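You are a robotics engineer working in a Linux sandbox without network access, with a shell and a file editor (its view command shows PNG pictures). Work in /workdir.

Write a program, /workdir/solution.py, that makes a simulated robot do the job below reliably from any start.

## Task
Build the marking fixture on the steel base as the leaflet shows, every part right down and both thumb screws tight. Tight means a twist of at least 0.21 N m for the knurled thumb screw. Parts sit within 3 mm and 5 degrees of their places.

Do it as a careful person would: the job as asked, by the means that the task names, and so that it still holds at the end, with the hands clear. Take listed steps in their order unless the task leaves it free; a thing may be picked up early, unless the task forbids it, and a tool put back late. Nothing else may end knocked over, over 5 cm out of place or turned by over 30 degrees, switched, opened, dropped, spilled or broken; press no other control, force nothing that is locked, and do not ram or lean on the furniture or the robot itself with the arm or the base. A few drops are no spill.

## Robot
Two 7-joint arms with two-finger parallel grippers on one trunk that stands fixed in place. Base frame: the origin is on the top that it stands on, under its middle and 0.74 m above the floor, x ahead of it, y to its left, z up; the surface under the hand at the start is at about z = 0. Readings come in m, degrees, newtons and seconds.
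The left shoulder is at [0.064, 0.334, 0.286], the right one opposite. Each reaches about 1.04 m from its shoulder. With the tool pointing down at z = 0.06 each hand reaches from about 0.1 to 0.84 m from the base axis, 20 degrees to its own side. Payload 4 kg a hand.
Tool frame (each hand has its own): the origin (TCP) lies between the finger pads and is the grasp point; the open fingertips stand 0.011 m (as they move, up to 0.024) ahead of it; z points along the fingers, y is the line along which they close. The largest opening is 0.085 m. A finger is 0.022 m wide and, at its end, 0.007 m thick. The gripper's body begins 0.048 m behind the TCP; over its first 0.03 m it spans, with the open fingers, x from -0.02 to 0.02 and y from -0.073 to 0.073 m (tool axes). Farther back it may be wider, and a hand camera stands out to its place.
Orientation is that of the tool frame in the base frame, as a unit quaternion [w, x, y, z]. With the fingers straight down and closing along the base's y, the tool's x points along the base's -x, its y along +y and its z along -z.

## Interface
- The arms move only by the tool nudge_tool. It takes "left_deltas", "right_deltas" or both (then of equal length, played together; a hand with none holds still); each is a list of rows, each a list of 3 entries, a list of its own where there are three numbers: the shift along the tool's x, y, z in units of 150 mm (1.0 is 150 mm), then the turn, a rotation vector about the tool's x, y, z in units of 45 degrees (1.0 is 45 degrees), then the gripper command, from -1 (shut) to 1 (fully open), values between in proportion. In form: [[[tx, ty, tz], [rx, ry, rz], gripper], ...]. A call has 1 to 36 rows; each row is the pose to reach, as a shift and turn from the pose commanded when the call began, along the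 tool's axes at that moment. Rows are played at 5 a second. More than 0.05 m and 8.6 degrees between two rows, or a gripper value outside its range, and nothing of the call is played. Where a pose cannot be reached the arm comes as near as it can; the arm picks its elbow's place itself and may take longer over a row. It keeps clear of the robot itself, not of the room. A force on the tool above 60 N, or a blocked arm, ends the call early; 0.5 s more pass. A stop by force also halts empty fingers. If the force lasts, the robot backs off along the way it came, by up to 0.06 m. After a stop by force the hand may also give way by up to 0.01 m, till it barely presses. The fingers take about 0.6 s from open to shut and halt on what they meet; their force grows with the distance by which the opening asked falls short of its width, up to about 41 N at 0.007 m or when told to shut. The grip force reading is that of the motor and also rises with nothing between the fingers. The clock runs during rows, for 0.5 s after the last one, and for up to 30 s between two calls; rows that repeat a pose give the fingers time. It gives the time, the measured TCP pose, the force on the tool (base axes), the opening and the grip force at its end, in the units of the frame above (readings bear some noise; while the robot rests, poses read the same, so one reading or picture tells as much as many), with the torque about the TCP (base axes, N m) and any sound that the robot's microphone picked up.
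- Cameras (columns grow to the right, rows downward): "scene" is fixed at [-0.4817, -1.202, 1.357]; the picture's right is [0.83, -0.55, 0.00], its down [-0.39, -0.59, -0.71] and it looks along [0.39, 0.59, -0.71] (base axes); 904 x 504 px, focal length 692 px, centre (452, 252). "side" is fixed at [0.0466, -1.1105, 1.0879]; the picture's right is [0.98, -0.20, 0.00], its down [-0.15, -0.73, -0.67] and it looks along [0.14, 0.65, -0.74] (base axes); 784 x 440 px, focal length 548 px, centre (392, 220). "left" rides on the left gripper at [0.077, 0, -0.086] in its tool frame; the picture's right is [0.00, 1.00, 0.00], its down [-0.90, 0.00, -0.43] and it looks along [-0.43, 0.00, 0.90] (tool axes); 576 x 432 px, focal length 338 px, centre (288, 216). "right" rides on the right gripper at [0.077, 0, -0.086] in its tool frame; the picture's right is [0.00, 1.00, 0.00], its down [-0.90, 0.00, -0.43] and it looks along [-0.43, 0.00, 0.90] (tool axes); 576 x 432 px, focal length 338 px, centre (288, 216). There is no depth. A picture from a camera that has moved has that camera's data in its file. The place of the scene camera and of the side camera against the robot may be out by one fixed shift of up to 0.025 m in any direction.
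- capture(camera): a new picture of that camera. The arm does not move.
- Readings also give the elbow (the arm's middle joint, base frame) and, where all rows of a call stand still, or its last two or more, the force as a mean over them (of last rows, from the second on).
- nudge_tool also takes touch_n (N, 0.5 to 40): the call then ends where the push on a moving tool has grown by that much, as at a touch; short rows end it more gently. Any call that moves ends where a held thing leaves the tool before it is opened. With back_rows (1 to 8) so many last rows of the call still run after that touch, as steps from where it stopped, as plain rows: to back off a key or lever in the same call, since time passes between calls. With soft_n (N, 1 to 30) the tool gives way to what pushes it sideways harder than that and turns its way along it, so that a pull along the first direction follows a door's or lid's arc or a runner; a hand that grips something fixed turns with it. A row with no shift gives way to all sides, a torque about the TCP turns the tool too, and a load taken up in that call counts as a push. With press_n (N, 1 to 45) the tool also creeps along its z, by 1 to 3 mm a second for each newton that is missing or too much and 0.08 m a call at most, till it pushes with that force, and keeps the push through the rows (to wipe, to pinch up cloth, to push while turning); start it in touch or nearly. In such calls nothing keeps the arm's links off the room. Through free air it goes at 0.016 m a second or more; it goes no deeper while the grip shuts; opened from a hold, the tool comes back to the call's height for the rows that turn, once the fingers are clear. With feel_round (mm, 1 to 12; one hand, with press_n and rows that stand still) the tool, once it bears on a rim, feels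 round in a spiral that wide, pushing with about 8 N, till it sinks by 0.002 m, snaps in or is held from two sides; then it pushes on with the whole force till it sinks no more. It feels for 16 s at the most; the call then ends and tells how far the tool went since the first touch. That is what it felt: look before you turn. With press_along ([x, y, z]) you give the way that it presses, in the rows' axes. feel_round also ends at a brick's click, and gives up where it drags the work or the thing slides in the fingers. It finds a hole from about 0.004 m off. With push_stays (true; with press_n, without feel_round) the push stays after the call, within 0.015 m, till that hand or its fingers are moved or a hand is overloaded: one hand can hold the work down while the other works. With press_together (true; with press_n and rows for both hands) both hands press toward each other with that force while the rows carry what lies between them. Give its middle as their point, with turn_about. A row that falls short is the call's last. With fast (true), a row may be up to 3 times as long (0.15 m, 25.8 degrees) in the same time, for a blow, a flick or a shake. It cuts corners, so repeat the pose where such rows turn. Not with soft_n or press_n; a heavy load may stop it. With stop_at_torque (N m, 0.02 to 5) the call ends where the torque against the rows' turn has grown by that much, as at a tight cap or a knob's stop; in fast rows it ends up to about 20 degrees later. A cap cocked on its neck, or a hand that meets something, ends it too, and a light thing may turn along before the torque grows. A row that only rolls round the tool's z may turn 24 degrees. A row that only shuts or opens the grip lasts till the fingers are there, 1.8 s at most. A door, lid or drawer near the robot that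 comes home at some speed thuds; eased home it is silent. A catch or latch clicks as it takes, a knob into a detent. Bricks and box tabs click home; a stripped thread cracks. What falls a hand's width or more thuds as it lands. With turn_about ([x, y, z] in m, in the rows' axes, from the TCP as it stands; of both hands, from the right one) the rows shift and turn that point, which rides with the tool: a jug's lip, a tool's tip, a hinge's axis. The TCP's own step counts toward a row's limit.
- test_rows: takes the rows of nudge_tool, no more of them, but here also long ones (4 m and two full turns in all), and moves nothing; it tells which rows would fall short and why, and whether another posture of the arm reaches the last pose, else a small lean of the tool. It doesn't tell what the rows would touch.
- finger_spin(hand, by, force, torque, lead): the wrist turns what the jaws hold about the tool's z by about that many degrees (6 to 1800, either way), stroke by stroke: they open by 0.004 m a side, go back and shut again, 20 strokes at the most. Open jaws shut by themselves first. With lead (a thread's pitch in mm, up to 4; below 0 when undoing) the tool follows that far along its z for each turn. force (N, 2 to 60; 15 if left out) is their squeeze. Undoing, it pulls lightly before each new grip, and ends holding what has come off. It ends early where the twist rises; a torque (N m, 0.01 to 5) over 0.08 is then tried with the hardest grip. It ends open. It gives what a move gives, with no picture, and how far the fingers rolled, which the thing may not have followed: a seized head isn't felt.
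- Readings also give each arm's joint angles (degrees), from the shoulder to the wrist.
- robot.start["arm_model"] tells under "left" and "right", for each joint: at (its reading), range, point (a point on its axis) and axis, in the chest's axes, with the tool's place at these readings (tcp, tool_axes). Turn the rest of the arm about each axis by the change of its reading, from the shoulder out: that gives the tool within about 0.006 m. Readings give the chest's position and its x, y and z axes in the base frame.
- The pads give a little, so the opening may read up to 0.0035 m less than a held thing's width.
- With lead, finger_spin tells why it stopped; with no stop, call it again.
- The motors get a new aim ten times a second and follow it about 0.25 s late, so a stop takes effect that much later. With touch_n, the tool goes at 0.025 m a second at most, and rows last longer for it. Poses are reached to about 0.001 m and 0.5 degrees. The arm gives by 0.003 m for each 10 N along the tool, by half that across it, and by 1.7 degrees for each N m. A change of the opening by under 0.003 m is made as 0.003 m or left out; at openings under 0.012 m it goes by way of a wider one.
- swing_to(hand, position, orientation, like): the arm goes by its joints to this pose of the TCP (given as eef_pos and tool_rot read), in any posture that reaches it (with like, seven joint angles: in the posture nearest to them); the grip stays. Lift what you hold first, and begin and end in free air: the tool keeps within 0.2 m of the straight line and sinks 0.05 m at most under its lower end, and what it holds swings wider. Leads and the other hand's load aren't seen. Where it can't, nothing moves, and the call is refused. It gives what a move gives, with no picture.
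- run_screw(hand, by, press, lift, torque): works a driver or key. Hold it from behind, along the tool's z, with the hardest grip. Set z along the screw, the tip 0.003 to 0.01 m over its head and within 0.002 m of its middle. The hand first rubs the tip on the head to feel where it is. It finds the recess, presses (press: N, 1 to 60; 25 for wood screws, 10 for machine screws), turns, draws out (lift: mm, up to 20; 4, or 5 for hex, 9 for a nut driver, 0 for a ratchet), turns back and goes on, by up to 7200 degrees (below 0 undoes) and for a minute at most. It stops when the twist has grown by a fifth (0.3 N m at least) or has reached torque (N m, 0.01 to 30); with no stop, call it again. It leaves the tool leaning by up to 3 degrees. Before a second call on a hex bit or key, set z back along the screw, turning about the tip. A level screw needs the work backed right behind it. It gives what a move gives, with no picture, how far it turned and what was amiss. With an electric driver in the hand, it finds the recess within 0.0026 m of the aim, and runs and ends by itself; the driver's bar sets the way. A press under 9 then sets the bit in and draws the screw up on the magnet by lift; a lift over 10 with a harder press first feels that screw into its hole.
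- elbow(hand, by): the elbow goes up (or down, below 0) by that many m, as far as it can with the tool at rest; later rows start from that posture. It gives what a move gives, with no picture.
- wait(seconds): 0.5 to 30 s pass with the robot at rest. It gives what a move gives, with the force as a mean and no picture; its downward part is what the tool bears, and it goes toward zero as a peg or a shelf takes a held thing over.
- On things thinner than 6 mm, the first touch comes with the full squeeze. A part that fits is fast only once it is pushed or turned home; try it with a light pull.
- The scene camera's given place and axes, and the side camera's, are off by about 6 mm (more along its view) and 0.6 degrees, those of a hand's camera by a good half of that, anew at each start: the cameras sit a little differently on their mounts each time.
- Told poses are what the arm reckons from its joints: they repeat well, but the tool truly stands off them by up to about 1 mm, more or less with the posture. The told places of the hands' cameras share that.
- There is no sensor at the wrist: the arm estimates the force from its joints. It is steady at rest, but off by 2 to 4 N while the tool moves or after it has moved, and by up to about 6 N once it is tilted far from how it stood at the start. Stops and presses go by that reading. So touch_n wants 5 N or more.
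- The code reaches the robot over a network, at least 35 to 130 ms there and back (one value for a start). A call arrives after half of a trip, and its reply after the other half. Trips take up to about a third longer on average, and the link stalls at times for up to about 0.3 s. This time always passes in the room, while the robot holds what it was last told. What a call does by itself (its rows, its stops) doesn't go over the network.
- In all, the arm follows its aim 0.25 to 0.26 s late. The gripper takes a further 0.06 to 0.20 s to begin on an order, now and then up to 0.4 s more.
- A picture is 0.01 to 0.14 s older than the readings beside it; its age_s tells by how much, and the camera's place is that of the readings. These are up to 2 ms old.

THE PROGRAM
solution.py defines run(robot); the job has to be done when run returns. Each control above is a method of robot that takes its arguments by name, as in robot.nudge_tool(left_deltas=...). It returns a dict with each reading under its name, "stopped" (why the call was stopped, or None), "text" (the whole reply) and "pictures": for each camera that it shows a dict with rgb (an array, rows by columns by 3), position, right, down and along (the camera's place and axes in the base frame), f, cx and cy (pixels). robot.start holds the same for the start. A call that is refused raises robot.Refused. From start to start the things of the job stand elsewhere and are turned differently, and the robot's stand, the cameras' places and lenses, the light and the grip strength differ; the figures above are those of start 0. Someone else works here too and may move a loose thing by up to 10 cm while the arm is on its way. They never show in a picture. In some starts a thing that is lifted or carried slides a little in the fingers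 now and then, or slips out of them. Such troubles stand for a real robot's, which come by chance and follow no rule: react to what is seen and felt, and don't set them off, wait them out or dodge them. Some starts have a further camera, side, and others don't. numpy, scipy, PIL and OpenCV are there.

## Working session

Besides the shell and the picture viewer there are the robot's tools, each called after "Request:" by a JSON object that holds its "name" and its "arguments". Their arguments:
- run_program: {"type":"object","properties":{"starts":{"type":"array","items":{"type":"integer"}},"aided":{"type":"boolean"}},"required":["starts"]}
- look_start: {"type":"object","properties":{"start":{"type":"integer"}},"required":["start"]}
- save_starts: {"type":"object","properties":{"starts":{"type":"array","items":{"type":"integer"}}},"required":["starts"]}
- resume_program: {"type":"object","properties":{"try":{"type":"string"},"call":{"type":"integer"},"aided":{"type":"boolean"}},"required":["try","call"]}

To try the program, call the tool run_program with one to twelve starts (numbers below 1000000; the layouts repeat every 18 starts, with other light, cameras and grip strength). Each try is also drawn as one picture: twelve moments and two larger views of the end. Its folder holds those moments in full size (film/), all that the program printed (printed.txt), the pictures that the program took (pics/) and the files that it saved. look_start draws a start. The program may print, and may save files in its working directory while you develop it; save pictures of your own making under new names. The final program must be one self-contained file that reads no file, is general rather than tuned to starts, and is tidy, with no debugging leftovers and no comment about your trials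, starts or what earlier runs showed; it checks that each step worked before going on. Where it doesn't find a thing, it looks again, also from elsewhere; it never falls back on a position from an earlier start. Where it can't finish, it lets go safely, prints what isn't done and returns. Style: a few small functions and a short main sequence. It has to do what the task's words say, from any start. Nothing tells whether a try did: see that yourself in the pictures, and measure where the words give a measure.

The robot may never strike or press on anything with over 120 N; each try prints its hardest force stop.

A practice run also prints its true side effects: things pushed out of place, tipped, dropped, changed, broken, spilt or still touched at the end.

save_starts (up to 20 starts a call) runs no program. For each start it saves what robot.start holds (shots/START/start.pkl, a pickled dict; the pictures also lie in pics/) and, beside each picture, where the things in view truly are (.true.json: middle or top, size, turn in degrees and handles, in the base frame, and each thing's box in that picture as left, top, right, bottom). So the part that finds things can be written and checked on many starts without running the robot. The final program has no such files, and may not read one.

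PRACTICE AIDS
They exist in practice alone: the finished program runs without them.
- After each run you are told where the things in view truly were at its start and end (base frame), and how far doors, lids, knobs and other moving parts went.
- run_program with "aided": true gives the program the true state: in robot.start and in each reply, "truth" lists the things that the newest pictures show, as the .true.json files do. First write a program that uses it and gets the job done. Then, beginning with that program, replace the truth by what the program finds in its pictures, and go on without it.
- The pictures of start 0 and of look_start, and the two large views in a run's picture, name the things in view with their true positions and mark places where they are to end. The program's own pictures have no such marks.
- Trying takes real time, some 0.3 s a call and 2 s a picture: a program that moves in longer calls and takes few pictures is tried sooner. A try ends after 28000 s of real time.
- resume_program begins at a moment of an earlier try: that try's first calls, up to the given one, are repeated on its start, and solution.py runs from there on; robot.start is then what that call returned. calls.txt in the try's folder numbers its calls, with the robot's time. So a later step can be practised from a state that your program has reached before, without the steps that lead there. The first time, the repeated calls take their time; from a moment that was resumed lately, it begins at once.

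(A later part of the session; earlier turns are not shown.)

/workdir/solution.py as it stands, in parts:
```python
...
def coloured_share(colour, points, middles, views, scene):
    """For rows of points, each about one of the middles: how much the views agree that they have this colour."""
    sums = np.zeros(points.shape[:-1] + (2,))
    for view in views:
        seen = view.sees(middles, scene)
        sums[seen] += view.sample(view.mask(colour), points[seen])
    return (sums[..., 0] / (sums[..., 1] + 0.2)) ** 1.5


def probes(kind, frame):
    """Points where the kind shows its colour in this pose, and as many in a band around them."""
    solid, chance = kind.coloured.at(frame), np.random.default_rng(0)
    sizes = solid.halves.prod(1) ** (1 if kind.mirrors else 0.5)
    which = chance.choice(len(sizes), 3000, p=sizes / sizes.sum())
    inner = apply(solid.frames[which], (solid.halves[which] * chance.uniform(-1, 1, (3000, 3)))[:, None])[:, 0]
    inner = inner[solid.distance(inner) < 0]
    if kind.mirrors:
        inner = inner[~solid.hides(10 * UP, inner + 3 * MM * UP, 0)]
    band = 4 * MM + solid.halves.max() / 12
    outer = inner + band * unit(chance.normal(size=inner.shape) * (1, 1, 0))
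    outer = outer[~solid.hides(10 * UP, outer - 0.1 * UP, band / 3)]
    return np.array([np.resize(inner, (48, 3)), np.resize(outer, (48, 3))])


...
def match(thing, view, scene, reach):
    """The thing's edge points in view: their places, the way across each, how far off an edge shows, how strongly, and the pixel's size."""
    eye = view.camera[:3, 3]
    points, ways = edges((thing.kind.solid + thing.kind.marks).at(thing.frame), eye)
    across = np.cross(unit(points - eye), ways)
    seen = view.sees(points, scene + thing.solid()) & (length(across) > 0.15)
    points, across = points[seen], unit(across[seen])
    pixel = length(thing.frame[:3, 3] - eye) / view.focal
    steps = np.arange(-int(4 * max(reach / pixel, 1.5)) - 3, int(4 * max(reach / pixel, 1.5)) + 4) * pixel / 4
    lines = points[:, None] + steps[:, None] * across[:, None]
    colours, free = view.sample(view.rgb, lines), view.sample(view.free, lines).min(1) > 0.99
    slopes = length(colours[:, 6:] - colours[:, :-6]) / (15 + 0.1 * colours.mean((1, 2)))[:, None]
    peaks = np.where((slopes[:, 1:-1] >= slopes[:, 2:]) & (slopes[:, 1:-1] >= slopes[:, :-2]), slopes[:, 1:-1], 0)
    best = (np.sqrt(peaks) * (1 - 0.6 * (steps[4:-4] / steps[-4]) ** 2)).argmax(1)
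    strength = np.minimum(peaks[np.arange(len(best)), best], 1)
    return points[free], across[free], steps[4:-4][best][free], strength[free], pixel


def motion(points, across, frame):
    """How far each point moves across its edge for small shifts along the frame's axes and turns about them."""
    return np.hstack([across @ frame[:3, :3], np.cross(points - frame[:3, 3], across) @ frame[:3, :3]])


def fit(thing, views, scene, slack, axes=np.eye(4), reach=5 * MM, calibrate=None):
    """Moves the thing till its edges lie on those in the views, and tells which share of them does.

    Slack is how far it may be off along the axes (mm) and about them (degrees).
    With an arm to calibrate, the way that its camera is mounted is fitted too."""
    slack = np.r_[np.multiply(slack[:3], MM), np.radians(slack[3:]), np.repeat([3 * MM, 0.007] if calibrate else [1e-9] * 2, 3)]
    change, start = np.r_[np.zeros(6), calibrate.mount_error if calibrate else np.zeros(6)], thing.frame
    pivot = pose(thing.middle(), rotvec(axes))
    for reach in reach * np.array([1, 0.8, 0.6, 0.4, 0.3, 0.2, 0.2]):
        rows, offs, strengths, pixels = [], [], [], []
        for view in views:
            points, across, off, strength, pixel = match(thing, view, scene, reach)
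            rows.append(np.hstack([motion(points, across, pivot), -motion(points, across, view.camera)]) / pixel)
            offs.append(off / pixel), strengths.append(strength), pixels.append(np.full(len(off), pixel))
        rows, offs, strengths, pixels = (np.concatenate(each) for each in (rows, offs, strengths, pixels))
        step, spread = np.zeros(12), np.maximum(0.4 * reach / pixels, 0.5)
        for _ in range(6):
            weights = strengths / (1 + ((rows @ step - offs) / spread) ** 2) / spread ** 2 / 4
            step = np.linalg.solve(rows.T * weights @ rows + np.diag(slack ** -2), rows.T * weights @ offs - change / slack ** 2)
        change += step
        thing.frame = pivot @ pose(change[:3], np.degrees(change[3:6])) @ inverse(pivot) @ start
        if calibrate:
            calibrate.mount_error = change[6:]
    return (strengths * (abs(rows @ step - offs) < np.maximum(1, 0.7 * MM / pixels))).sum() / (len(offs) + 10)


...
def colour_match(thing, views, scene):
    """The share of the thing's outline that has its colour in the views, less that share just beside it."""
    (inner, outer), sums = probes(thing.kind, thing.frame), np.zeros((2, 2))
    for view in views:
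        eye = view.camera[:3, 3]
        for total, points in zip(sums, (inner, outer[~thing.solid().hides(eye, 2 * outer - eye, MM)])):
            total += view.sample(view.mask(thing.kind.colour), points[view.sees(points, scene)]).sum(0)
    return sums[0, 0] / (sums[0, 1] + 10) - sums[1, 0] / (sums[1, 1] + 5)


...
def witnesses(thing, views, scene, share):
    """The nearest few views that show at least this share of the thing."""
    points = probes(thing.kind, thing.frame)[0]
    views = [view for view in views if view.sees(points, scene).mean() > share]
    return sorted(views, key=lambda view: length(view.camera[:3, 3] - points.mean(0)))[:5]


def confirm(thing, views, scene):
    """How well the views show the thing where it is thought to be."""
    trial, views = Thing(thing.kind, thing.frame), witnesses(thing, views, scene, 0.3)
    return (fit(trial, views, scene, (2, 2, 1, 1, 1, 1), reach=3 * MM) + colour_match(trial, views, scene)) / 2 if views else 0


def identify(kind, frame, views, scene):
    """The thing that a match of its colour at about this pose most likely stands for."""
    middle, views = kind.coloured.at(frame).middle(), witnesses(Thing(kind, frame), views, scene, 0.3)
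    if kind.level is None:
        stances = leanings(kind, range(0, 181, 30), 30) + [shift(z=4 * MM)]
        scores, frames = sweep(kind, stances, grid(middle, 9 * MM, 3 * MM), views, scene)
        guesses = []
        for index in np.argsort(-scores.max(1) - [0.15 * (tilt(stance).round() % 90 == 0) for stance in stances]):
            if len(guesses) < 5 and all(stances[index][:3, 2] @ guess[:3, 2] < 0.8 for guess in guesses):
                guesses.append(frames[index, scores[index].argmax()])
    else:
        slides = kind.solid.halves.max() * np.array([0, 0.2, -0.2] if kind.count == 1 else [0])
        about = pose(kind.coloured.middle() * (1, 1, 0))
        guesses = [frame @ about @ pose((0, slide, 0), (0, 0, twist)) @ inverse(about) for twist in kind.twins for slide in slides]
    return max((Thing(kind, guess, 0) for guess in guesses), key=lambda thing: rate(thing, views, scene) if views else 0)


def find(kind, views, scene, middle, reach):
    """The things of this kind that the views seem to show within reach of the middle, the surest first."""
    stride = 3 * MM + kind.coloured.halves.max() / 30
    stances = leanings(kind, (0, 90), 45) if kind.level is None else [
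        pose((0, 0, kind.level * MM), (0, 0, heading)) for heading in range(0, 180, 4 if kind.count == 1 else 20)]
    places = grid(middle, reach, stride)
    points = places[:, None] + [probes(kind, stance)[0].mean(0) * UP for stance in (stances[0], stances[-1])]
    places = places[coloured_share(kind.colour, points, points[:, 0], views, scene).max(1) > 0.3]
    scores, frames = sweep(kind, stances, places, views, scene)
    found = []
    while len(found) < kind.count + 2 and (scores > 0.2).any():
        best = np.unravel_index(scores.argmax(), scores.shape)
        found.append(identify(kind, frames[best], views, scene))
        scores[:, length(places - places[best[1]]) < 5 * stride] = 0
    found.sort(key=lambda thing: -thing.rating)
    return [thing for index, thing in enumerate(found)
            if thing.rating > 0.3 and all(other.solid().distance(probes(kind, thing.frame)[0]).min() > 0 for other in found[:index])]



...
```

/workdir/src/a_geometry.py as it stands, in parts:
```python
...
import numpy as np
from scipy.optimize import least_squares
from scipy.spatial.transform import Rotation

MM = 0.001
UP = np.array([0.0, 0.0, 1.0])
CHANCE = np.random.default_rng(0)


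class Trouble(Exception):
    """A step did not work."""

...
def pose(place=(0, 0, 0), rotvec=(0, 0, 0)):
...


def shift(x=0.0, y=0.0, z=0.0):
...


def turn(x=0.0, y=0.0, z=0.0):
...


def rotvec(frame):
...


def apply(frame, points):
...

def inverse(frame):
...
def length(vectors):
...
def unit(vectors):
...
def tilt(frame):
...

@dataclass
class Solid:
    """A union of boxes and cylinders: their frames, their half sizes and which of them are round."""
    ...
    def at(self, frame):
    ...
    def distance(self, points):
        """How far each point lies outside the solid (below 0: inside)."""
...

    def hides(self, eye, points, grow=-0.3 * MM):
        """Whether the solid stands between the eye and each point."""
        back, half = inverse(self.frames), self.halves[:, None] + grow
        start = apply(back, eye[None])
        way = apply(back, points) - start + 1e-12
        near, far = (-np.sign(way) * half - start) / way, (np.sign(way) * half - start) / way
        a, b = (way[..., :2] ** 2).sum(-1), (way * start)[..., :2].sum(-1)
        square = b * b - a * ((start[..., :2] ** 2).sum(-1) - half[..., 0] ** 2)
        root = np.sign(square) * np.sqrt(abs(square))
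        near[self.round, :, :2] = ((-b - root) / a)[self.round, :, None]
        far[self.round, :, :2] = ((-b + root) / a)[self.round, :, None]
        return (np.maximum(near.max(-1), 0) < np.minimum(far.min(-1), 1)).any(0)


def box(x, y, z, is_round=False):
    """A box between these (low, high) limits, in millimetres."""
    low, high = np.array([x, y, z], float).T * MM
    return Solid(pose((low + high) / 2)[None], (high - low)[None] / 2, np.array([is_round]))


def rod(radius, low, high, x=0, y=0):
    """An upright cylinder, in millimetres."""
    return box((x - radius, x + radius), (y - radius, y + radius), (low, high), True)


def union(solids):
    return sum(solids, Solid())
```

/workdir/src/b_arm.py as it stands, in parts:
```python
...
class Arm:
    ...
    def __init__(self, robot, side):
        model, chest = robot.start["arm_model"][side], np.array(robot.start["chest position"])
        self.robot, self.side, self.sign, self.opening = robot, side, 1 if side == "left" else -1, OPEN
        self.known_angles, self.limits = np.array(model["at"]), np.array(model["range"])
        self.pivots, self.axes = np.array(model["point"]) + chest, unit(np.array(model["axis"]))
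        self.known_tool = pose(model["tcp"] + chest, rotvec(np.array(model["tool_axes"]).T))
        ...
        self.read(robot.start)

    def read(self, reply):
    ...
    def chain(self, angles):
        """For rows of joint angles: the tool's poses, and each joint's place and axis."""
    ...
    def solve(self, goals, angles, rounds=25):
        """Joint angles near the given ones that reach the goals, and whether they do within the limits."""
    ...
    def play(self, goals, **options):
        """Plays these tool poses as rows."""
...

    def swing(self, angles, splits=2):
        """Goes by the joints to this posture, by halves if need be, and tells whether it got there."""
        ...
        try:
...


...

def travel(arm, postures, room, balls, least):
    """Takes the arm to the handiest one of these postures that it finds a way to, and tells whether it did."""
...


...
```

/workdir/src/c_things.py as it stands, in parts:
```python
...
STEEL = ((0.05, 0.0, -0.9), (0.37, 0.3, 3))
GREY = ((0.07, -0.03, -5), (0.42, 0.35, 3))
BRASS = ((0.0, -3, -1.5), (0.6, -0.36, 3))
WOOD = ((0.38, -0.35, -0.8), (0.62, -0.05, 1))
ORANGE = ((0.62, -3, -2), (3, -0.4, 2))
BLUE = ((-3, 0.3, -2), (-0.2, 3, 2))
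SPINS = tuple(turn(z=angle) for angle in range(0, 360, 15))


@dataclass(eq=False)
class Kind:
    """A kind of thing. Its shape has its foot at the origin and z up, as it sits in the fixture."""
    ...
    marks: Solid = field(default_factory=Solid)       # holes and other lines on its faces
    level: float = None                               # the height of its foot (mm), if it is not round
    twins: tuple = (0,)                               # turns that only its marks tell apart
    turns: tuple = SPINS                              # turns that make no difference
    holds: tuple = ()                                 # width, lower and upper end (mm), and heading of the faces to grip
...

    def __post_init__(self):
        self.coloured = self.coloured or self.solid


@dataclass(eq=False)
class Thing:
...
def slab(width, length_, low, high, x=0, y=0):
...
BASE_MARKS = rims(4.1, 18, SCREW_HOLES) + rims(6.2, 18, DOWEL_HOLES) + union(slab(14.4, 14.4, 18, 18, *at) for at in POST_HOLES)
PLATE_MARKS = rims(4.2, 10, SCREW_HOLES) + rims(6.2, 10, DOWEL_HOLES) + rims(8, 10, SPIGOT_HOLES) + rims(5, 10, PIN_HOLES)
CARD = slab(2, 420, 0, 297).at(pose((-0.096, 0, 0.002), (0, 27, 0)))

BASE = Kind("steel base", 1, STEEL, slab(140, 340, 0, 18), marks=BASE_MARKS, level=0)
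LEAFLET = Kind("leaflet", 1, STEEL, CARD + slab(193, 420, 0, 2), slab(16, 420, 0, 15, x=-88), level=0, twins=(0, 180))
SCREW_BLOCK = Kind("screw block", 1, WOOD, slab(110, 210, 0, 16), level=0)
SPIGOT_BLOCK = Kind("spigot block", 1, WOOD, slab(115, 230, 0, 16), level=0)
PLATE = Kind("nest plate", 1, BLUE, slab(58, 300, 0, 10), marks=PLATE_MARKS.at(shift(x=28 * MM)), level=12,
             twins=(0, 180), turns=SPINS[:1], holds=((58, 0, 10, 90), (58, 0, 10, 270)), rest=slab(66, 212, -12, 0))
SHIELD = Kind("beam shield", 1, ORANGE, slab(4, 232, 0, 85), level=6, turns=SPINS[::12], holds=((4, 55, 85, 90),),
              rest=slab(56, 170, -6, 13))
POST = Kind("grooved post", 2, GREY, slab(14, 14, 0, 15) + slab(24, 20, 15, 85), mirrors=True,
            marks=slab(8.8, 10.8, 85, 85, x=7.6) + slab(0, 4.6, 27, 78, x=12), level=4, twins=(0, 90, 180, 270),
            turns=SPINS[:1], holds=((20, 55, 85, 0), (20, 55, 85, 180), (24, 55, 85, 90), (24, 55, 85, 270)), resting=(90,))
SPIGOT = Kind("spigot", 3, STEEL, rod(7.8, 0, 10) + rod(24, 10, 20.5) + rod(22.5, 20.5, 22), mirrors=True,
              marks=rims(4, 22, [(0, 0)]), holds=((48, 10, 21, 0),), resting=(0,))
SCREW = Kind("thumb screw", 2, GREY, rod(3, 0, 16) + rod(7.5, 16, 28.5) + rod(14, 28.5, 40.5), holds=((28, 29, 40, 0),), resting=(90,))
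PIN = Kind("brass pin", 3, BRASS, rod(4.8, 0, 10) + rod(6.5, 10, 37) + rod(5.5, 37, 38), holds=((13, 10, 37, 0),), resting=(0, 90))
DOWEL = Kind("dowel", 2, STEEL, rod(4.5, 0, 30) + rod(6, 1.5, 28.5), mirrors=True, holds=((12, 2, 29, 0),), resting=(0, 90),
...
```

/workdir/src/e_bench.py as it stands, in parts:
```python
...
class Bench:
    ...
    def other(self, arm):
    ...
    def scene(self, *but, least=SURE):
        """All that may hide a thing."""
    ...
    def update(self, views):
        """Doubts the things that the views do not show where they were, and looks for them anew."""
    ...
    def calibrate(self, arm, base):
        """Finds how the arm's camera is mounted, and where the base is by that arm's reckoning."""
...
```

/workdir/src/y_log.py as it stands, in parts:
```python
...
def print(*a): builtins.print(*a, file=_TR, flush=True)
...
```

View /workdir/v/t.png

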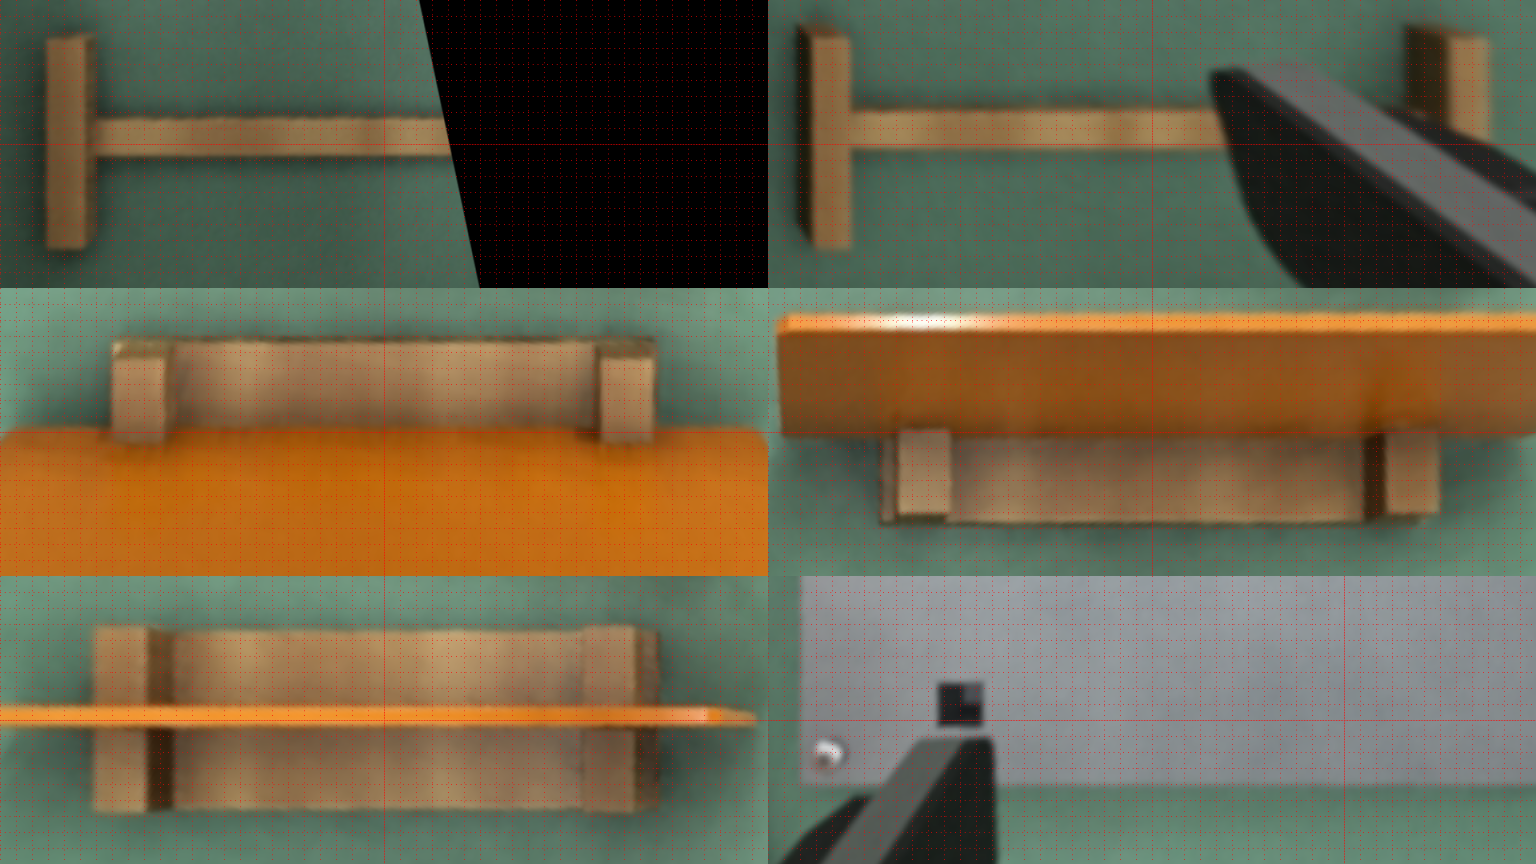

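```bash
cd /workdir && cp -r src old/src_v2 && python - <<'E'
import re
def sub(f,a,b,n=1):
    s=open(f).read(); assert s.count(a)>=1,(f,a); open(f,'w').write(s.replace(a,b) if n==0 else s.replace(a,b,n))
f='src/a_geometry.py'
s=open(f).read()
i=s.index('    def hides('); j=s.index('def box(')
s=s[:i]+'''    def hides(self, eye, points, grow=-0.3 * MM):
        """Whether the solid stands between the eye and each point."""
        back, half = inverse(self.frames), self.halves[..., None] + grow
        start = apply(back, eye[None]).swapaxes(1, 2)
        way = back[:, :3, :3] @ (points - eye).T + 1e-12
        near, far = -start / way - half / abs(way), -start / way + half / abs(way)
        start, way, radius = start[self.round, :2], way[self.round, :2], half[self.round, 0]
        a, b = (way ** 2).sum(1), (way * start).sum(1)
        square = b * b - a * ((start ** 2).sum(1) - radius ** 2)
        root = np.sign(square) * np.sqrt(abs(square))
        near[self.round, :2], far[self.round, :2] = ((-b - root) / a)[:, None], ((-b + root) / a)[:, None]
        return (np.maximum(near.max(1), 0) < np.minimum(far.min(1), 1)).any(0)

    def lines(self, eye):
        """The solid's edges and outlines as seen from the eye: their middles, and the ways from there to their ends."""
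        lines = []
        for frame, half, is_round in zip(self.frames, self.halves, self.round):
            unit_lines = BOX_LINES
            if is_round:
                x, y, _ = (eye - frame[:3, 3]) @ frame[:3, :3]
                sides = np.arctan2(y, x) + np.arccos(min(1, half[0] / np.hypot(x, y))) * np.array([1, -1])
                unit_lines = np.vstack([RIM_LINES, [[(np.cos(a), np.sin(a), 0), UP] for a in sides]])
            unit_lines = unit_lines[(unit_lines[:, 0, half == 0] >= 0).all(1)]
            lines.append(unit_lines * half @ frame[:3, :3].T + [frame[:3, 3], (0, 0, 0)])
        return np.concatenate(lines).swapaxes(0, 1)

    def edges(self, eye=np.ones(3)):
        """Points along these lines, and the way that the line runs at each."""
        middles, ways = self.lines(eye)
        counts = np.minimum(np.ceil(length(ways) / (1.5 * MM)), 14).astype(int)
        which = np.repeat(np.arange(len(counts)), counts)
        shares = 1 - (2 * (np.cumsum(counts)[which] - np.arange(len(which))) - 1) / counts[which]
        return middles[which] + 0.9 * shares[:, None] * ways[which], unit(ways[which])

    def lowest(self):
        """The height of the solid's lowest point."""
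        x, y, z = (abs(self.frames[:, 2, :3]) * self.halves).T
        return (self.frames[:, 2, 3] - z - np.where(self.round, np.hypot(x, y), x + y)).min()


'''+s[j:]
s=s.replace('''CHANCE = np.random.default_rng(0)
''','''CHANCE = np.random.default_rng(0)
BOX_LINES = np.array([[np.roll((0, a, b), k), np.roll((1, 0, 0), k)] for k in range(3) for a in (1, -1) for b in (1, -1)])
RIM_LINES = np.array([[(np.cos(a), np.sin(a), z), (-0.13 * np.sin(a), 0.13 * np.cos(a), 0)]
                      for a in np.arange(24) * np.pi / 12 for z in (1, -1)])
''')
s=s.replace('''@dataclass
class Solid:''','''def turned_about(point, rotation):
    """The motion that turns a thing about this point."""
    return pose(point, rotation) @ pose(-np.asarray(point))


@dataclass
class Solid:''')
s=s.replace("from scipy.optimize import least_squares\n","from scipy.sparse.csgraph import dijkstra\n")
open(f,'w').write(s)

f='src/b_arm.py'
s=open(f).read()
i=s.index('    def swing('); j=s.index('def travel(')
s=s[:i]+'''    def trace(self, angles):
        """Takes the tool by rows along the curve that it would follow to this posture, and tells whether it got there."""
        tools = self.chain(np.linspace(self.angles, angles, 400))[0]
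        steps = inverse(tools[:-1]) @ tools[1:]
        progress = np.cumsum(np.maximum(length(steps[:, :3, 3]) / 0.03, length(rotvec(steps)) / 6)).astype(int)
        goals = tools[[*np.nonzero(np.diff(progress))[0] + 1, -1]]
        for first in range(0, len(goals), 12):
            self.play(goals[first:first + 12])
            if length((self.tool - goals[first:first + 12][-1])[:3, 3]) > 0.01:
                return False
        return True

    def swing(self, angles, may_split=True):
        """Goes by the joints to this posture, by halves or by rows if need be, and tells whether it got there."""
        goal = self.chain(angles[None])[0][0]
        *xyz, w = Rotation.from_matrix(goal[:3, :3]).as_quat().tolist()
        try:
            reply = self.read(self.robot.swing_to(hand=self.side, position=goal[:3, 3].tolist(),
                                                  orientation=[w, *xyz], like=angles.tolist()))
        except self.robot.Refused:
            print("   REFUSED", may_split, self.angles.round(), angles.round())  # DEV
            halves = ((self.angles + angles) / 2, angles)
            return all(self.swing(half, False) for half in halves) if may_split else self.trace(angles)
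        if abs(self.angles - angles).max() > 30: print("   POSTURE", self.angles.round(), angles.round())  # DEV
        if reply["stopped"]:
            raise Trouble(reply["stopped"])
        return True


def route(arm, goal, room, balls):
    """Postures that take the arm to the goal posture with room to spare, or None."""
    def gaps(angles):
        return np.minimum(*arm.gaps(angles, room, balls))

    @functools.cache
    def is_clear(start, end):
        count = 2 + int(abs(stops[end] - stops[start]).max() / 3)
        return gaps(np.linspace(stops[start], stops[end], count)).min() > wanted

    ends = np.array([arm.angles, goal])
    wanted = min(0.02, gaps(ends).min() - 3 * MM)
    raised = [arm.solve(shift(z=height) @ arm.chain(ends)[0], ends)[0] for height in (0.07, 0.18)]
    spread = np.linspace(0.2, 1.5, 150)[:, None] * (25, 15, 25, 15, 25, 20, 30) * CHANCE.normal(size=(150, 7))
    stops = np.vstack([*raised, CHANCE.permutation(np.linspace(*raised[1], 150)) + spread])
    stops = np.vstack([ends, stops[(arm.slack(stops) > 4) & (gaps(stops) > wanted)]])
    costs = length(stops[:, None] - stops) + 20
    for _ in range(250):
        path, onward = [0], dijkstra(costs, indices=1, return_predecessors=True)[1]
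        while onward[path[-1]] >= 0:
            path.append(onward[path[-1]])
        blocked = next((leg for leg in zip(path, path[1:]) if not is_clear(*leg)), None)
        if blocked is None:
            return stops[path[1:]] if path[1:] else None
        costs[blocked] = costs[blocked[::-1]] = np.inf
    return None


'''+s[j:]
open(f,'w').write(s)

f='src/c_things.py'
s=open(f).read()
s=s.replace('''SPINS = tuple(turn(z=angle) for angle in range(0, 360, 15))
''','''SPINS = tuple(turn(z=angle) for angle in range(0, 360, 15))
HALF_TURNS = SPINS[::12]
''')
s=s.replace('''    level: float = None                               # the height of its foot (mm), if it is not round
    twins: tuple = (0,)                               # turns that only its marks tell apart
''','''    levels: tuple = ()                                # heights (mm) at which a large thing's foot is looked for
    twins: tuple = SPINS[:1]                          # turns that its outline hardly tells apart
''')
s=s.replace('''        self.coloured = self.coloured or self.solid
''','''        self.coloured = self.coloured or self.solid
        self.is_round, self.size = self.solid.round.all(), self.solid.halves.max()
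''')
s=s.replace('''BASE = Kind("steel base", 1, STEEL, slab(140, 340, 0, 18), marks=BASE_MARKS, level=0)''','''BOLTS = union(rod(6, 18, 21, x, y) for x in (60, -60) for y in (160, -160))
PLATE_REST = slab(66, 12, -12, 0, y=100) + slab(66, 12, -12, 0, y=-100) + slab(12, 200, -12, -8)
SHIELD_REST = slab(56, 170, -6, 0) + slab(56, 17, 0, 13, y=76) + slab(56, 17, 0, 13, y=-76)

BASE = Kind("steel base", 1, STEEL, slab(140, 340, 0, 18), marks=BASE_MARKS, levels=(0,))''').replace('''(0, 27, 0)))

BOLTS''','''(0, 27, 0)))
BOLTS''')
s=s.replace("level=0, twins=(0, 180))","levels=(0,), twins=HALF_TURNS)").replace("level=0)","levels=(0,))")
s=s.replace('''level=12,
             twins=(0, 180), turns=SPINS[:1], holds=((58, 0, 10, 90), (58, 0, 10, 270)), rest=slab(66, 212, -12, 0))''','''levels=(12, 0, 24),
             twins=HALF_TURNS, turns=SPINS[:1], holds=((58, 0, 10, 90), (58, 0, 10, 270)), rest=PLATE_REST)''')
s=s.replace('''level=6, turns=SPINS[::12], holds=((4, 55, 85, 90),),
              rest=slab(56, 170, -6, 13))''','''levels=(6,), turns=HALF_TURNS, holds=((4, 55, 85, 90),),
              rest=SHIELD_REST)''')
s=s.replace('''level=4, twins=(0, 90, 180, 270),
            turns=SPINS[:1], holds=((20, 55, 85, 0), (20, 55, 85, 180), (24, 55, 85, 90), (24, 55, 85, 270)), resting=(90,))''','''
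            twins=SPINS[::6] + tuple(turn(x=180) @ spin for spin in SPINS[::6]), turns=SPINS[:1],
            holds=((20, 55, 85, 0), (20, 55, 85, 180), (24, 55, 85, 90), (24, 55, 85, 270)))''').replace("x=12), \n","x=12),\n")
s=s.replace("holds=((48, 10, 21, 0),), resting=(0,))","holds=((48, 10, 21, 0),), resting=(0, 65))")
s=s.replace("holds=((13, 10, 37, 0),), resting=(0, 90))","holds=((13, 10, 37, 0),), resting=(0, 90),\n           twins=(turn(), turn(x=180)))")
open(f,'w').write(s)
E
cat > src/d_vision.py <<'E'
# ---------------------------------------------------------------- seeing

FLOORS = (0.016, 0.018, 0.028)


def disc(width):
    return cv2.getStructuringElement(cv2.MORPH_ELLIPSE, (2 * int(width / 2) + 1,) * 2)


class View:
    """A picture from a hand's camera: its colours, and which of its pixels the robot itself leaves free."""

    def __init__(self, picture, arm, robot_balls):
        self.arm, self.focal = arm, picture["f"]
        self.middle = np.array([picture["cx"], picture["cy"]]) - 0.5
        self.told = pose(picture["position"], rotvec(np.array([picture[k] for k in ("right", "down", "along")]).T))
        self.rgb = cv2.GaussianBlur(picture["rgb"].astype(np.float32), (0, 0), 0.7)
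        red, green, blue = np.moveaxis(np.log(self.rgb + 4), -1, 0)
        tint = np.dstack([red - green, blue - green, green])
        bench = tint[(tint[..., 0] < -0.12) & (tint[..., 1] < -0.05) & (green > 4)]
        if len(bench) > 5000:
            arm.bench_tint = np.median(bench[bench[:, 0] < np.percentile(bench[:, 0], 20) + 0.07], axis=0)
        self.masks = {colour: cv2.inRange(tint - arm.bench_tint, *colour) for colour in (STEEL, GREY, BRASS, WOOD, ORANGE, BLUE)}
        free = np.full(green.shape, 255, np.uint8)
        free[-12:] = 0
        for pixel, depth, radius in zip(*self.project(robot_balls[:, :3]), robot_balls[:, 3]):
            if depth > 0.03:
                cv2.circle(free, pixel.astype(int).tolist(), int(self.focal * (1.1 * radius + 2 * MM) / depth), 0, -1)
        self.free = self.telling = cv2.morphologyEx(free, cv2.MORPH_OPEN, np.ones((25, 25)))

    @property
    def camera(self):
        return self.told @ pose(self.arm.mount_error[:3], np.degrees(self.arm.mount_error[3:]))

    @property
    def eye(self):
        return self.told[:3, 3] + self.told[:3, :3] @ self.arm.mount_error[:3]

    def project(self, points):
        """The pixels and the depths of these points."""
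        camera = self.camera
        local = (points - camera[:3, 3]) @ camera[:3, :3]
        return self.middle + self.focal * local[..., :2] / np.maximum(local[..., 2:], 1e-3), local[..., 2]

    def sample(self, points, *images):
        """Each image's values where these points lie in it; 0 beyond its borders."""
        pixels = self.project(points.reshape(-1, 3))[0].astype(np.float32)
        rows = np.resize(pixels, (len(pixels) // 256 + 1, 256, 2))
        values = [cv2.remap(image, rows, None, cv2.INTER_LINEAR).reshape(-1, *image.shape[2:]) for image in images]
        return [each[:len(pixels)].reshape(points.shape[:-1] + each.shape[1:]) for each in values]

    def sees(self, points, scene):
        seen = self.sample(points, self.free)[0] == 255
        seen[seen] = ~scene.hides(self.eye, points[seen])
        return seen

    def votes(self, colour, points):
        """For each point: whether its pixel has this colour, and whether it tells anything."""
        has, tells = self.sample(points, self.masks[colour], self.telling)
        return np.stack([np.minimum(has, tells), tells], -1) / np.float32(255)

    def covered(self, solid, grow):
        """The pixels that show this solid, grown by so much."""
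        rows, columns = self.free.shape
        pixels = np.dstack(np.meshgrid(np.arange(1.5, columns, 4), np.arange(1.5, rows, 4)))
        rays = np.dstack([(pixels - self.middle) / self.focal, np.ones(pixels.shape[:2])])
        hidden = np.array([solid.hides(self.eye, points, grow) for points in np.split(apply(self.camera, 3 * rays.reshape(-1, 3)), 4)])
        return cv2.resize(hidden.reshape(pixels.shape[:2]).astype(np.uint8) * 255, (columns, rows), interpolation=cv2.INTER_NEAREST)

    def discount(self, ground, known, fixture):
        """Leaves out all but the ground, and what is known on it; on the fixture, grey counts only within a new outline."""
        known, pixel = self.covered(known, 4 * MM), length(self.eye - fixture.middle()) / self.focal
        self.telling = self.free & self.covered(ground, 0) & ~known
        shades = np.log(self.rgb[..., 1] + 20)
        sharp = cv2.inRange(cv2.morphologyEx(shades, cv2.MORPH_GRADIENT, disc(3)), 0.09, 9) & self.free & ~known
        middles, ways = fixture.lines(self.eye)
        pixels, depths = self.project(middles[:, None, None] + np.linspace((-1, -0.9), (0.9, 1), 20)[..., None] * ways[:, None, None])
        cv2.polylines(sharp, pixels[depths.min(-1) > 0.05].astype(np.int32), False, 0, int(4 * MM / pixel) + 4)
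        outlined = cv2.morphologyEx(cv2.morphologyEx(sharp, cv2.MORPH_OPEN, np.ones((2, 2))), cv2.MORPH_CLOSE, disc(0.04 / pixel))
        counts = outlined | ~self.covered(fixture, 4 * MM)
        self.masks.update({colour: self.masks[colour] & counts for colour in (STEEL, GREY)})


def coloured_share(colour, points, middles, views, scene):
    """For rows of points, each about one of the middles: how much the views agree that they have this colour."""
    sums = np.zeros(points.shape[:-1] + (2,), np.float32)
    for view in views:
        seen = view.sees(middles, scene)
        sums[seen] += view.votes(colour, points[seen])
    return (sums[..., 0] / (sums[..., 1] + 0.2)) ** 1.5


def probes(kind, frame):
    """Points where the kind shows its colour in this pose, and as many in a band around them."""
    solid, chance = kind.coloured.at(frame), np.random.default_rng(0)
    sizes = solid.halves.prod(1) ** (1 if kind.mirrors else 0.5)
    which = chance.choice(len(sizes), 1500, p=sizes / sizes.sum())
    inner = apply(solid.frames[which], (solid.halves[which] * chance.uniform(-1, 1, (1500, 3)))[:, None])[:, 0]
    inner = inner[solid.distance(inner) < 0]
    if kind.mirrors:
        inner = inner[~solid.hides(10 * UP, inner + 3 * MM * UP, 0)]
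    band = 4 * MM + solid.halves.max() / 12
    around = np.resize(inner, (500, 3)) + band * unit(chance.normal(size=(500, 3)) * (1, 1, 0))
    outer = around[~solid.hides(10 * UP, around - 0.1 * UP, band / 3)]
    return np.array([np.resize(inner, (48, 3)), np.resize(outer, (48, 3))])


def sweep(kind, stances, places, views, scene):
    """For each stance at each place: how well the kind's colour fills its shape and ends there."""
    scores = []
    for stance in stances:
        points = probes(kind, stance)
        shares = coloured_share(kind.colour, points + places[:, None, None], points[0].mean(0) + places, views, scene).mean(-1)
        scores.append(shares[:, 0] - shares[:, 1])
    return np.array(scores)


def match(thing, view, scene, reach):
    """The thing's edge points in view: their places, the way across each, how far off an edge shows, how strongly, and the pixel's size."""
    points, ways = (thing.kind.solid + thing.kind.marks).at(thing.frame).edges(view.eye)
    across = np.cross(unit(points - view.eye), ways)
    seen = view.sees(points, scene + thing.solid()) & (length(across) > 0.15)
    points, across = points[seen], unit(across[seen])
    pixel = length(thing.frame[:3, 3] - view.eye) / view.focal
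    steps = np.arange(-int(4 * max(reach / pixel, 1.5)) - 3, int(4 * max(reach / pixel, 1.5)) + 4) * pixel / 4
    colours, free = view.sample(points[:, None] + steps[:, None] * across[:, None], view.rgb, view.free)
    slopes = length(colours[:, 6:] - colours[:, :-6]) / (15 + 0.1 * colours.mean((1, 2)))[:, None]
    peaks = np.where((slopes[:, 1:-1] >= slopes[:, 2:]) & (slopes[:, 1:-1] >= slopes[:, :-2]), slopes[:, 1:-1], 0)
    best = (np.sqrt(peaks) * (1 - 0.6 * (steps[4:-4] / steps[-4]) ** 2)).argmax(1)
    strength, free = np.minimum(peaks[np.arange(len(best)), best], 1), free.min(1) == 255
    return points[free], across[free], steps[4:-4][best][free], strength[free], pixel


def motion(points, across, frame):
    """How far each point moves across its edge for small shifts along the frame's axes and turns about them."""
    return np.hstack([across @ frame[:3, :3], np.cross(points - frame[:3, 3], across) @ frame[:3, :3]])


def fit(thing, views, scene, slack, axes=np.eye(4), reach=5 * MM, calibrate=None):
    """Moves the thing till its edges lie on those in the views, and tells which share of them does.

    Slack is how far it may be off along the axes (mm) and about them (degrees).
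    With an arm to calibrate, the way that its camera is mounted is fitted too."""
    slack = np.r_[np.multiply(slack[:3], MM), np.radians(slack[3:]), np.repeat([3 * MM, 0.007] if calibrate else [1e-9] * 2, 3)]
    change, start = np.r_[np.zeros(6), calibrate.mount_error if calibrate else np.zeros(6)], thing.frame
    pivot = pose(thing.middle(), rotvec(axes))
    for reach in reach * np.array([1, 0.8, 0.6, 0.4, 0.3, 0.2, 0.2]):
        rows, offs, strengths, pixels = [], [], [], []
        for view in views:
            points, across, off, strength, pixel = match(thing, view, scene, reach)
            rows.append(np.hstack([motion(points, across, pivot), -motion(points, across, view.told)]) / pixel)
            offs.append(off / pixel), strengths.append(strength), pixels.append(np.full(len(off), pixel))
        rows, offs, strengths, pixels = (np.concatenate(each) for each in (rows, offs, strengths, pixels))
        step, spread = np.zeros(12), np.maximum(0.4 * reach / pixels, 0.5)
        for _ in range(6):
            weights = strengths / (1 + ((rows @ step - offs) / spread) ** 2) / spread ** 2 / 4
            step = np.linalg.solve(rows.T * weights @ rows + np.diag(slack ** -2), rows.T * weights @ offs - change / slack ** 2)
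        change += step
        thing.frame = pivot @ pose(change[:3], np.degrees(change[3:6])) @ inverse(pivot) @ start
        if calibrate:
            calibrate.mount_error = change[6:]
    return (strengths * (abs(rows @ step - offs) < np.maximum(1, 0.7 * MM / pixels))).sum() / (len(offs) + 10)


def leanings(kind, tilts, stride, lift=0.0):
    """Poses of a part that rests over the origin, leaning by these angles to all sides."""
    frames = [turn(z=heading) @ turn(y=lean) for lean in tilts for heading in np.linspace(
        0, 360, 1 + int((np.sin(np.radians(lean)) if kind.is_round else 1) * 359 / stride), endpoint=False)]
    return [shift(*-kind.coloured.at(frame).middle()[:2], lift - kind.solid.at(frame).lowest()) @ frame for frame in frames]


def grid(middle, reach, stride, scene=Solid()):
    """Places about the middle, on the bench or on the flat things of the scene."""
    xs, ys = (np.arange(at - span, at + span + stride / 2, stride) for at, span in zip(middle, np.broadcast_to(reach, 2)))
    flat = np.dstack(np.meshgrid(xs, ys, [0.0])).reshape(-1, 3)
    return flat + UP * np.max([height * (scene.distance(flat + (height - MM) * UP) < 0) for height in FLOORS], 0)[:, None]


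def colour_match(thing, views, scene):
    """The share of the thing's outline that has its colour in the views, less that share just beside it."""
    (inner, outer), sums = probes(thing.kind, thing.frame), np.zeros((2, 2))
    for view in views:
        for total, points in zip(sums, (inner, outer[~thing.solid().hides(view.eye, 2 * outer - view.eye, MM)])):
            total += view.votes(thing.kind.colour, points[view.sees(points, scene)]).sum(0)
    return sums[0, 0] / (sums[0, 1] + 10) - sums[1, 0] / (sums[1, 1] + 5)


def upturned(kind, frame):
    """The same pose, with a round part's x axis in the upright plane through its own axis."""
    return frame @ turn(z=np.degrees(np.arctan2(frame[2, 1], frame[2, 0]))) if kind.is_round else frame


def straighten(thing):
    """Takes the thing to stand or lie straight if it nearly does, and tells whether it does."""
    axes = upturned(thing.kind, thing.frame)[:3, :3].T
    top = max([*axes, *-axes], key=lambda axis: axis[2])
    lean = np.cross(top, UP)
    is_straight = length(lean) < max(2.5 * MM / length(thing.kind.solid.edges()[0] - thing.kind.solid.middle()).max(), 0.04)
    if is_straight:
        thing.frame = turned_about(thing.middle(), np.degrees(lean)) @ thing.frame
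    return is_straight


def settle(thing, scene):
    """Lets the thing rest on what is under it, unless it stands in a hole."""
    gap = min(thing.solid().lowest(), scene.distance(thing.solid().edges()[0]).min())
    if gap > -4.5 * MM:
        thing.frame = shift(z=-gap) @ thing.frame
    return gap > -4.5 * MM


def rate(thing, views, scene):
    """Fits the thing, and rates it by its edges, its colour and how likely its pose is."""
    kind, is_straight = thing.kind, True
    if not kind.is_round:
        support = fit(thing, views, scene, (30, 30, 3, 0.1, 0.1, 10), reach=3 * MM + kind.size / 12)
    if kind.holds:
        fit(thing, views, scene, (5, 5, 3, 10, 10, 10))
        is_straight = straighten(thing)
        rests = not kind.levels and settle(thing, scene)
        support = fit(thing, views, scene, (5, 5, 0.05 if rests else 3, *[0.1 if is_straight else 2] * 2, 10), reach=4 * MM)
    points = probes(kind, thing.frame)[0]
    buried = (scene.distance(points[points[:, 2] > np.median(points[:, 2])]) < -MM).mean()
    sunk = max(0, -thing.solid().lowest() / MM - 2) / 20
    odd = 0.05 * (not is_straight) + 0.05 * (kind.mirrors and tilt(thing.frame) > 45)
    colour = colour_match(thing, views, scene)
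    thing.dbg = (round(float(support), 2), round(float(colour), 2), round(float(buried + sunk), 2))  # DEV
    thing.rating = (support + colour) / 2 - buried - sunk - odd
    return thing.rating


def witnesses(thing, views, scene, share):
    """The nearest few views that show at least this share of the thing."""
    points = probes(thing.kind, thing.frame)[0]
    views = [view for view in views if view.sees(points, scene).mean() > share]
    return sorted(views, key=lambda view: length(view.eye - points.mean(0)))[:5]


def confirm(thing, views, scene):
    """How well the views show the thing where it is thought to be."""
    trial, views = Thing(thing.kind, thing.frame), witnesses(thing, views, scene, 0.3)
    return (fit(trial, views, scene, (2, 2, 1, 1, 1, 1), reach=3 * MM) + colour_match(trial, views, scene)) / 2 if views else 0


def twins(kind, frame):
    middle = kind.coloured.middle()
    return [frame @ turned_about(middle, rotvec(twin)) for twin in kind.twins]


def guesses(kind, frame, views, scene):
    """The poses that a match of the kind's colour at about this pose may stand for."""
    if not kind.is_round:
        slides = kind.size * np.array([0, 0.2, -0.2] if kind.levels else [0])
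        return [twin @ shift(y=slide) for twin in twins(kind, frame) for slide in slides]
    stances = leanings(kind, range(0, 181, 30), 30) + leanings(kind, [0], 30, -0.012)
    places, chosen = grid(kind.coloured.at(frame).middle(), 9 * MM, 3 * MM, scene), []
    scores = sweep(kind, stances, places, views, scene)
    for index in np.argsort(-scores.max(1) - [0.15 * (tilt(stance).round() % 90 == 0) for stance in stances]):
        guess = pose(places[scores[index].argmax()]) @ stances[index]
        if len(chosen) < 4 and all(guess[:3, 2] @ other[:3, 2] < 0.8 for other in chosen):
            chosen.append(guess)
    return chosen


def identify(kind, frame, views, scene):
    """The thing that a match of its colour at about this pose most likely stands for."""
    def best(frames):
        return max((Thing(kind, each, 0) for each in frames), key=lambda thing: rate(thing, views, scene))

    views = witnesses(Thing(kind, frame), views, scene, 0.3)
    if not views:
        return Thing(kind, frame, 0)
    thing = best(guesses(kind, frame, views, scene))
    return best(twins(kind, thing.frame)) if len(kind.twins) > 1 and not kind.levels and thing.rating > 0.3 else thing


def likely_places(kind, stances, places, views, scene):
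    """Those of the places where the kind's colour shows at the height that it would have in one of the stances."""
    heights = np.unique([probes(kind, stance)[0][:, 2].mean().round(3) for stance in stances[::len(stances) // 5]])
    points = places[:, None] + heights[:, None] * UP
    points = points[np.any([view.votes(kind.colour, points)[..., 0].any(1) for view in views], 0)]
    shares = [coloured_share(kind.colour, some, some[:, -1], views, scene).max(1) for some in np.array_split(points, 10)]
    return points[np.concatenate(shares) > 0.3, 0] - heights[0] * UP


def find(kind, views, scene, middle, reach):
    """The things of this kind that the views seem to show within reach of the middle, the surest first."""
    stride = 3 * MM + kind.coloured.halves.max() / 30
    if kind.levels:
        stances = [stance for level in kind.levels for stance in leanings(kind, [0], 4, level * MM)[:45]]
    else:
        stances = leanings(kind, (0, 90), 30) + leanings(kind, [0], 30, -0.012)
    places = likely_places(kind, stances, grid(middle, reach, stride, Solid() if kind.levels else scene), views, scene)
    scores, found = sweep(kind, stances, places, views, scene), []
    while len(found) < kind.count + 2 and (scores > 0.2).any():
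        stance, place = np.unravel_index(scores.argmax(), scores.shape)
        found.append(identify(kind, pose(places[place]) @ stances[stance], views, scene))
        scores[:, length((places - places[place])[:, :2]) < 5 * stride] = 0
    found.sort(key=lambda thing: -thing.rating)
    return [thing for index, thing in enumerate(found)
            if thing.rating > 0.3 and all(other.solid().distance(probes(kind, thing.frame)[0]).min() > 0 for other in found[:index])]


E
cat t_find.py; cat tf.sh
```

```text
from dv import *
NAMES={PLATE:'blue nest',SHIELD:'orange',DOWEL:'dowel',SCREW:'knurled',SPIGOT:'round sp',PIN:'brass',POST:'grooved',SCREW_BLOCK:'screw block',SPIGOT_BLOCK:'spigot block',LEAFLET:'fixture'}
def centre(t):
    s=t.kind.solid; lo=(s.frames[:,2,3]-s.halves[:,2]).min(); hi=(s.frames[:,2,3]+s.halves[:,2]).max()
    return (t.frame@[0,0,(lo+hi)/2,1])[:3]
if __name__=='__main__':
  cal={}
  for L in map(int,sys.argv[1:]):
    arms,views,truth=load(L); t=time.time(); scene=MAST+ARM_FEET
    b=find(BASE,views,scene,(0.3,0),(0.2,0.3))[0]
    for side,a in arms.items():
        vs=[v for v in views if v.arm is a]
        fit(b,vs,scene,(20,20,1,.1,.1,5),reach=0.012,calibrate=a); q=fit(b,vs,scene,(20,20,1,.1,.1,5),reach=0.004,calibrate=a); cal[L,side]=(b.frame,a.mount_error)
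    scene+=b.solid()+box((505,600),(-900,900),(0,1000)).at(b.frame)+box((-900,900),(600,700),(0,1000)).at(b.frame); things=[b]; s=f'L{L} base {b.frame[:2,3]} {q:.2f}'
    bx,by=b.frame[:2,3]
    for kind,n in ((LEAFLET,1),(SHIELD,1),(PLATE,1),(SCREW_BLOCK,1),(SPIGOT_BLOCK,1),(POST,2),(SPIGOT,3),(SCREW,2),(PIN,3),(DOWEL,2)):
        t0=time.time()
        mid,reach=(bx+0.08,by),(0.415,0.59)
        if kind is SCREW_BLOCK: mid,reach=(bx+0.08,by-0.3),(0.42,0.3)
        if kind is LEAFLET: mid,reach=(bx+0.3,by),(0.12,0.15)
        fa=find(kind,views,scene,mid,reach); f=fa[:n]; things+=f; scene+=union(x.solid()+kind.rest.at(x.frame) for x in f)
        tr=[x for x in truth if x['name'].startswith(NAMES[kind])]
        s+=f'\n  {kind.name[:9]:9} {time.time()-t0:.1f}s '+('MISSING ' if len(f)<n else '')
        for x in f if tr else []:
            k=min(tr,key=lambda k:length(centre(x)-k['centre'])); e=(centre(x)-k['centre'])*1000
            s+=f"[{x.rating:.2f} {x.dbg} e{length(e[:2]):.1f},{e[2]:.0f} t{tilt(x.frame):.0f}/{k['tilt']}{' BAD' if length(e)>6 else ''}]"
        if len(fa)>n: s+=f' next {fa[n].rating:.2f} {fa[n].dbg}'
    print(s,flush=True)
    pickle.dump((cal[L,'left'],cal[L,'right'],[(x.kind.name,x.frame) for x in things]),open(f'data/foundb{L}.pkl','wb'))
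export OMP_NUM_THREADS=1; python t_find.py 0 1 2 3 4 5 6 7 8 > /tmp/a.txt 2>&1 & python t_find.py 9 10 11 12 13 14 15 16 17 > /tmp/b.txt 2>&1; wait; cat /tmp/a.txt /tmp/b.txt > /tmp/f.txt; head -11 /tmp/f.txt; grep -E "^L|BAD|MISS|Error" /tmp/f.txt | sed 's/ base.*//' | cut -c1-170
```

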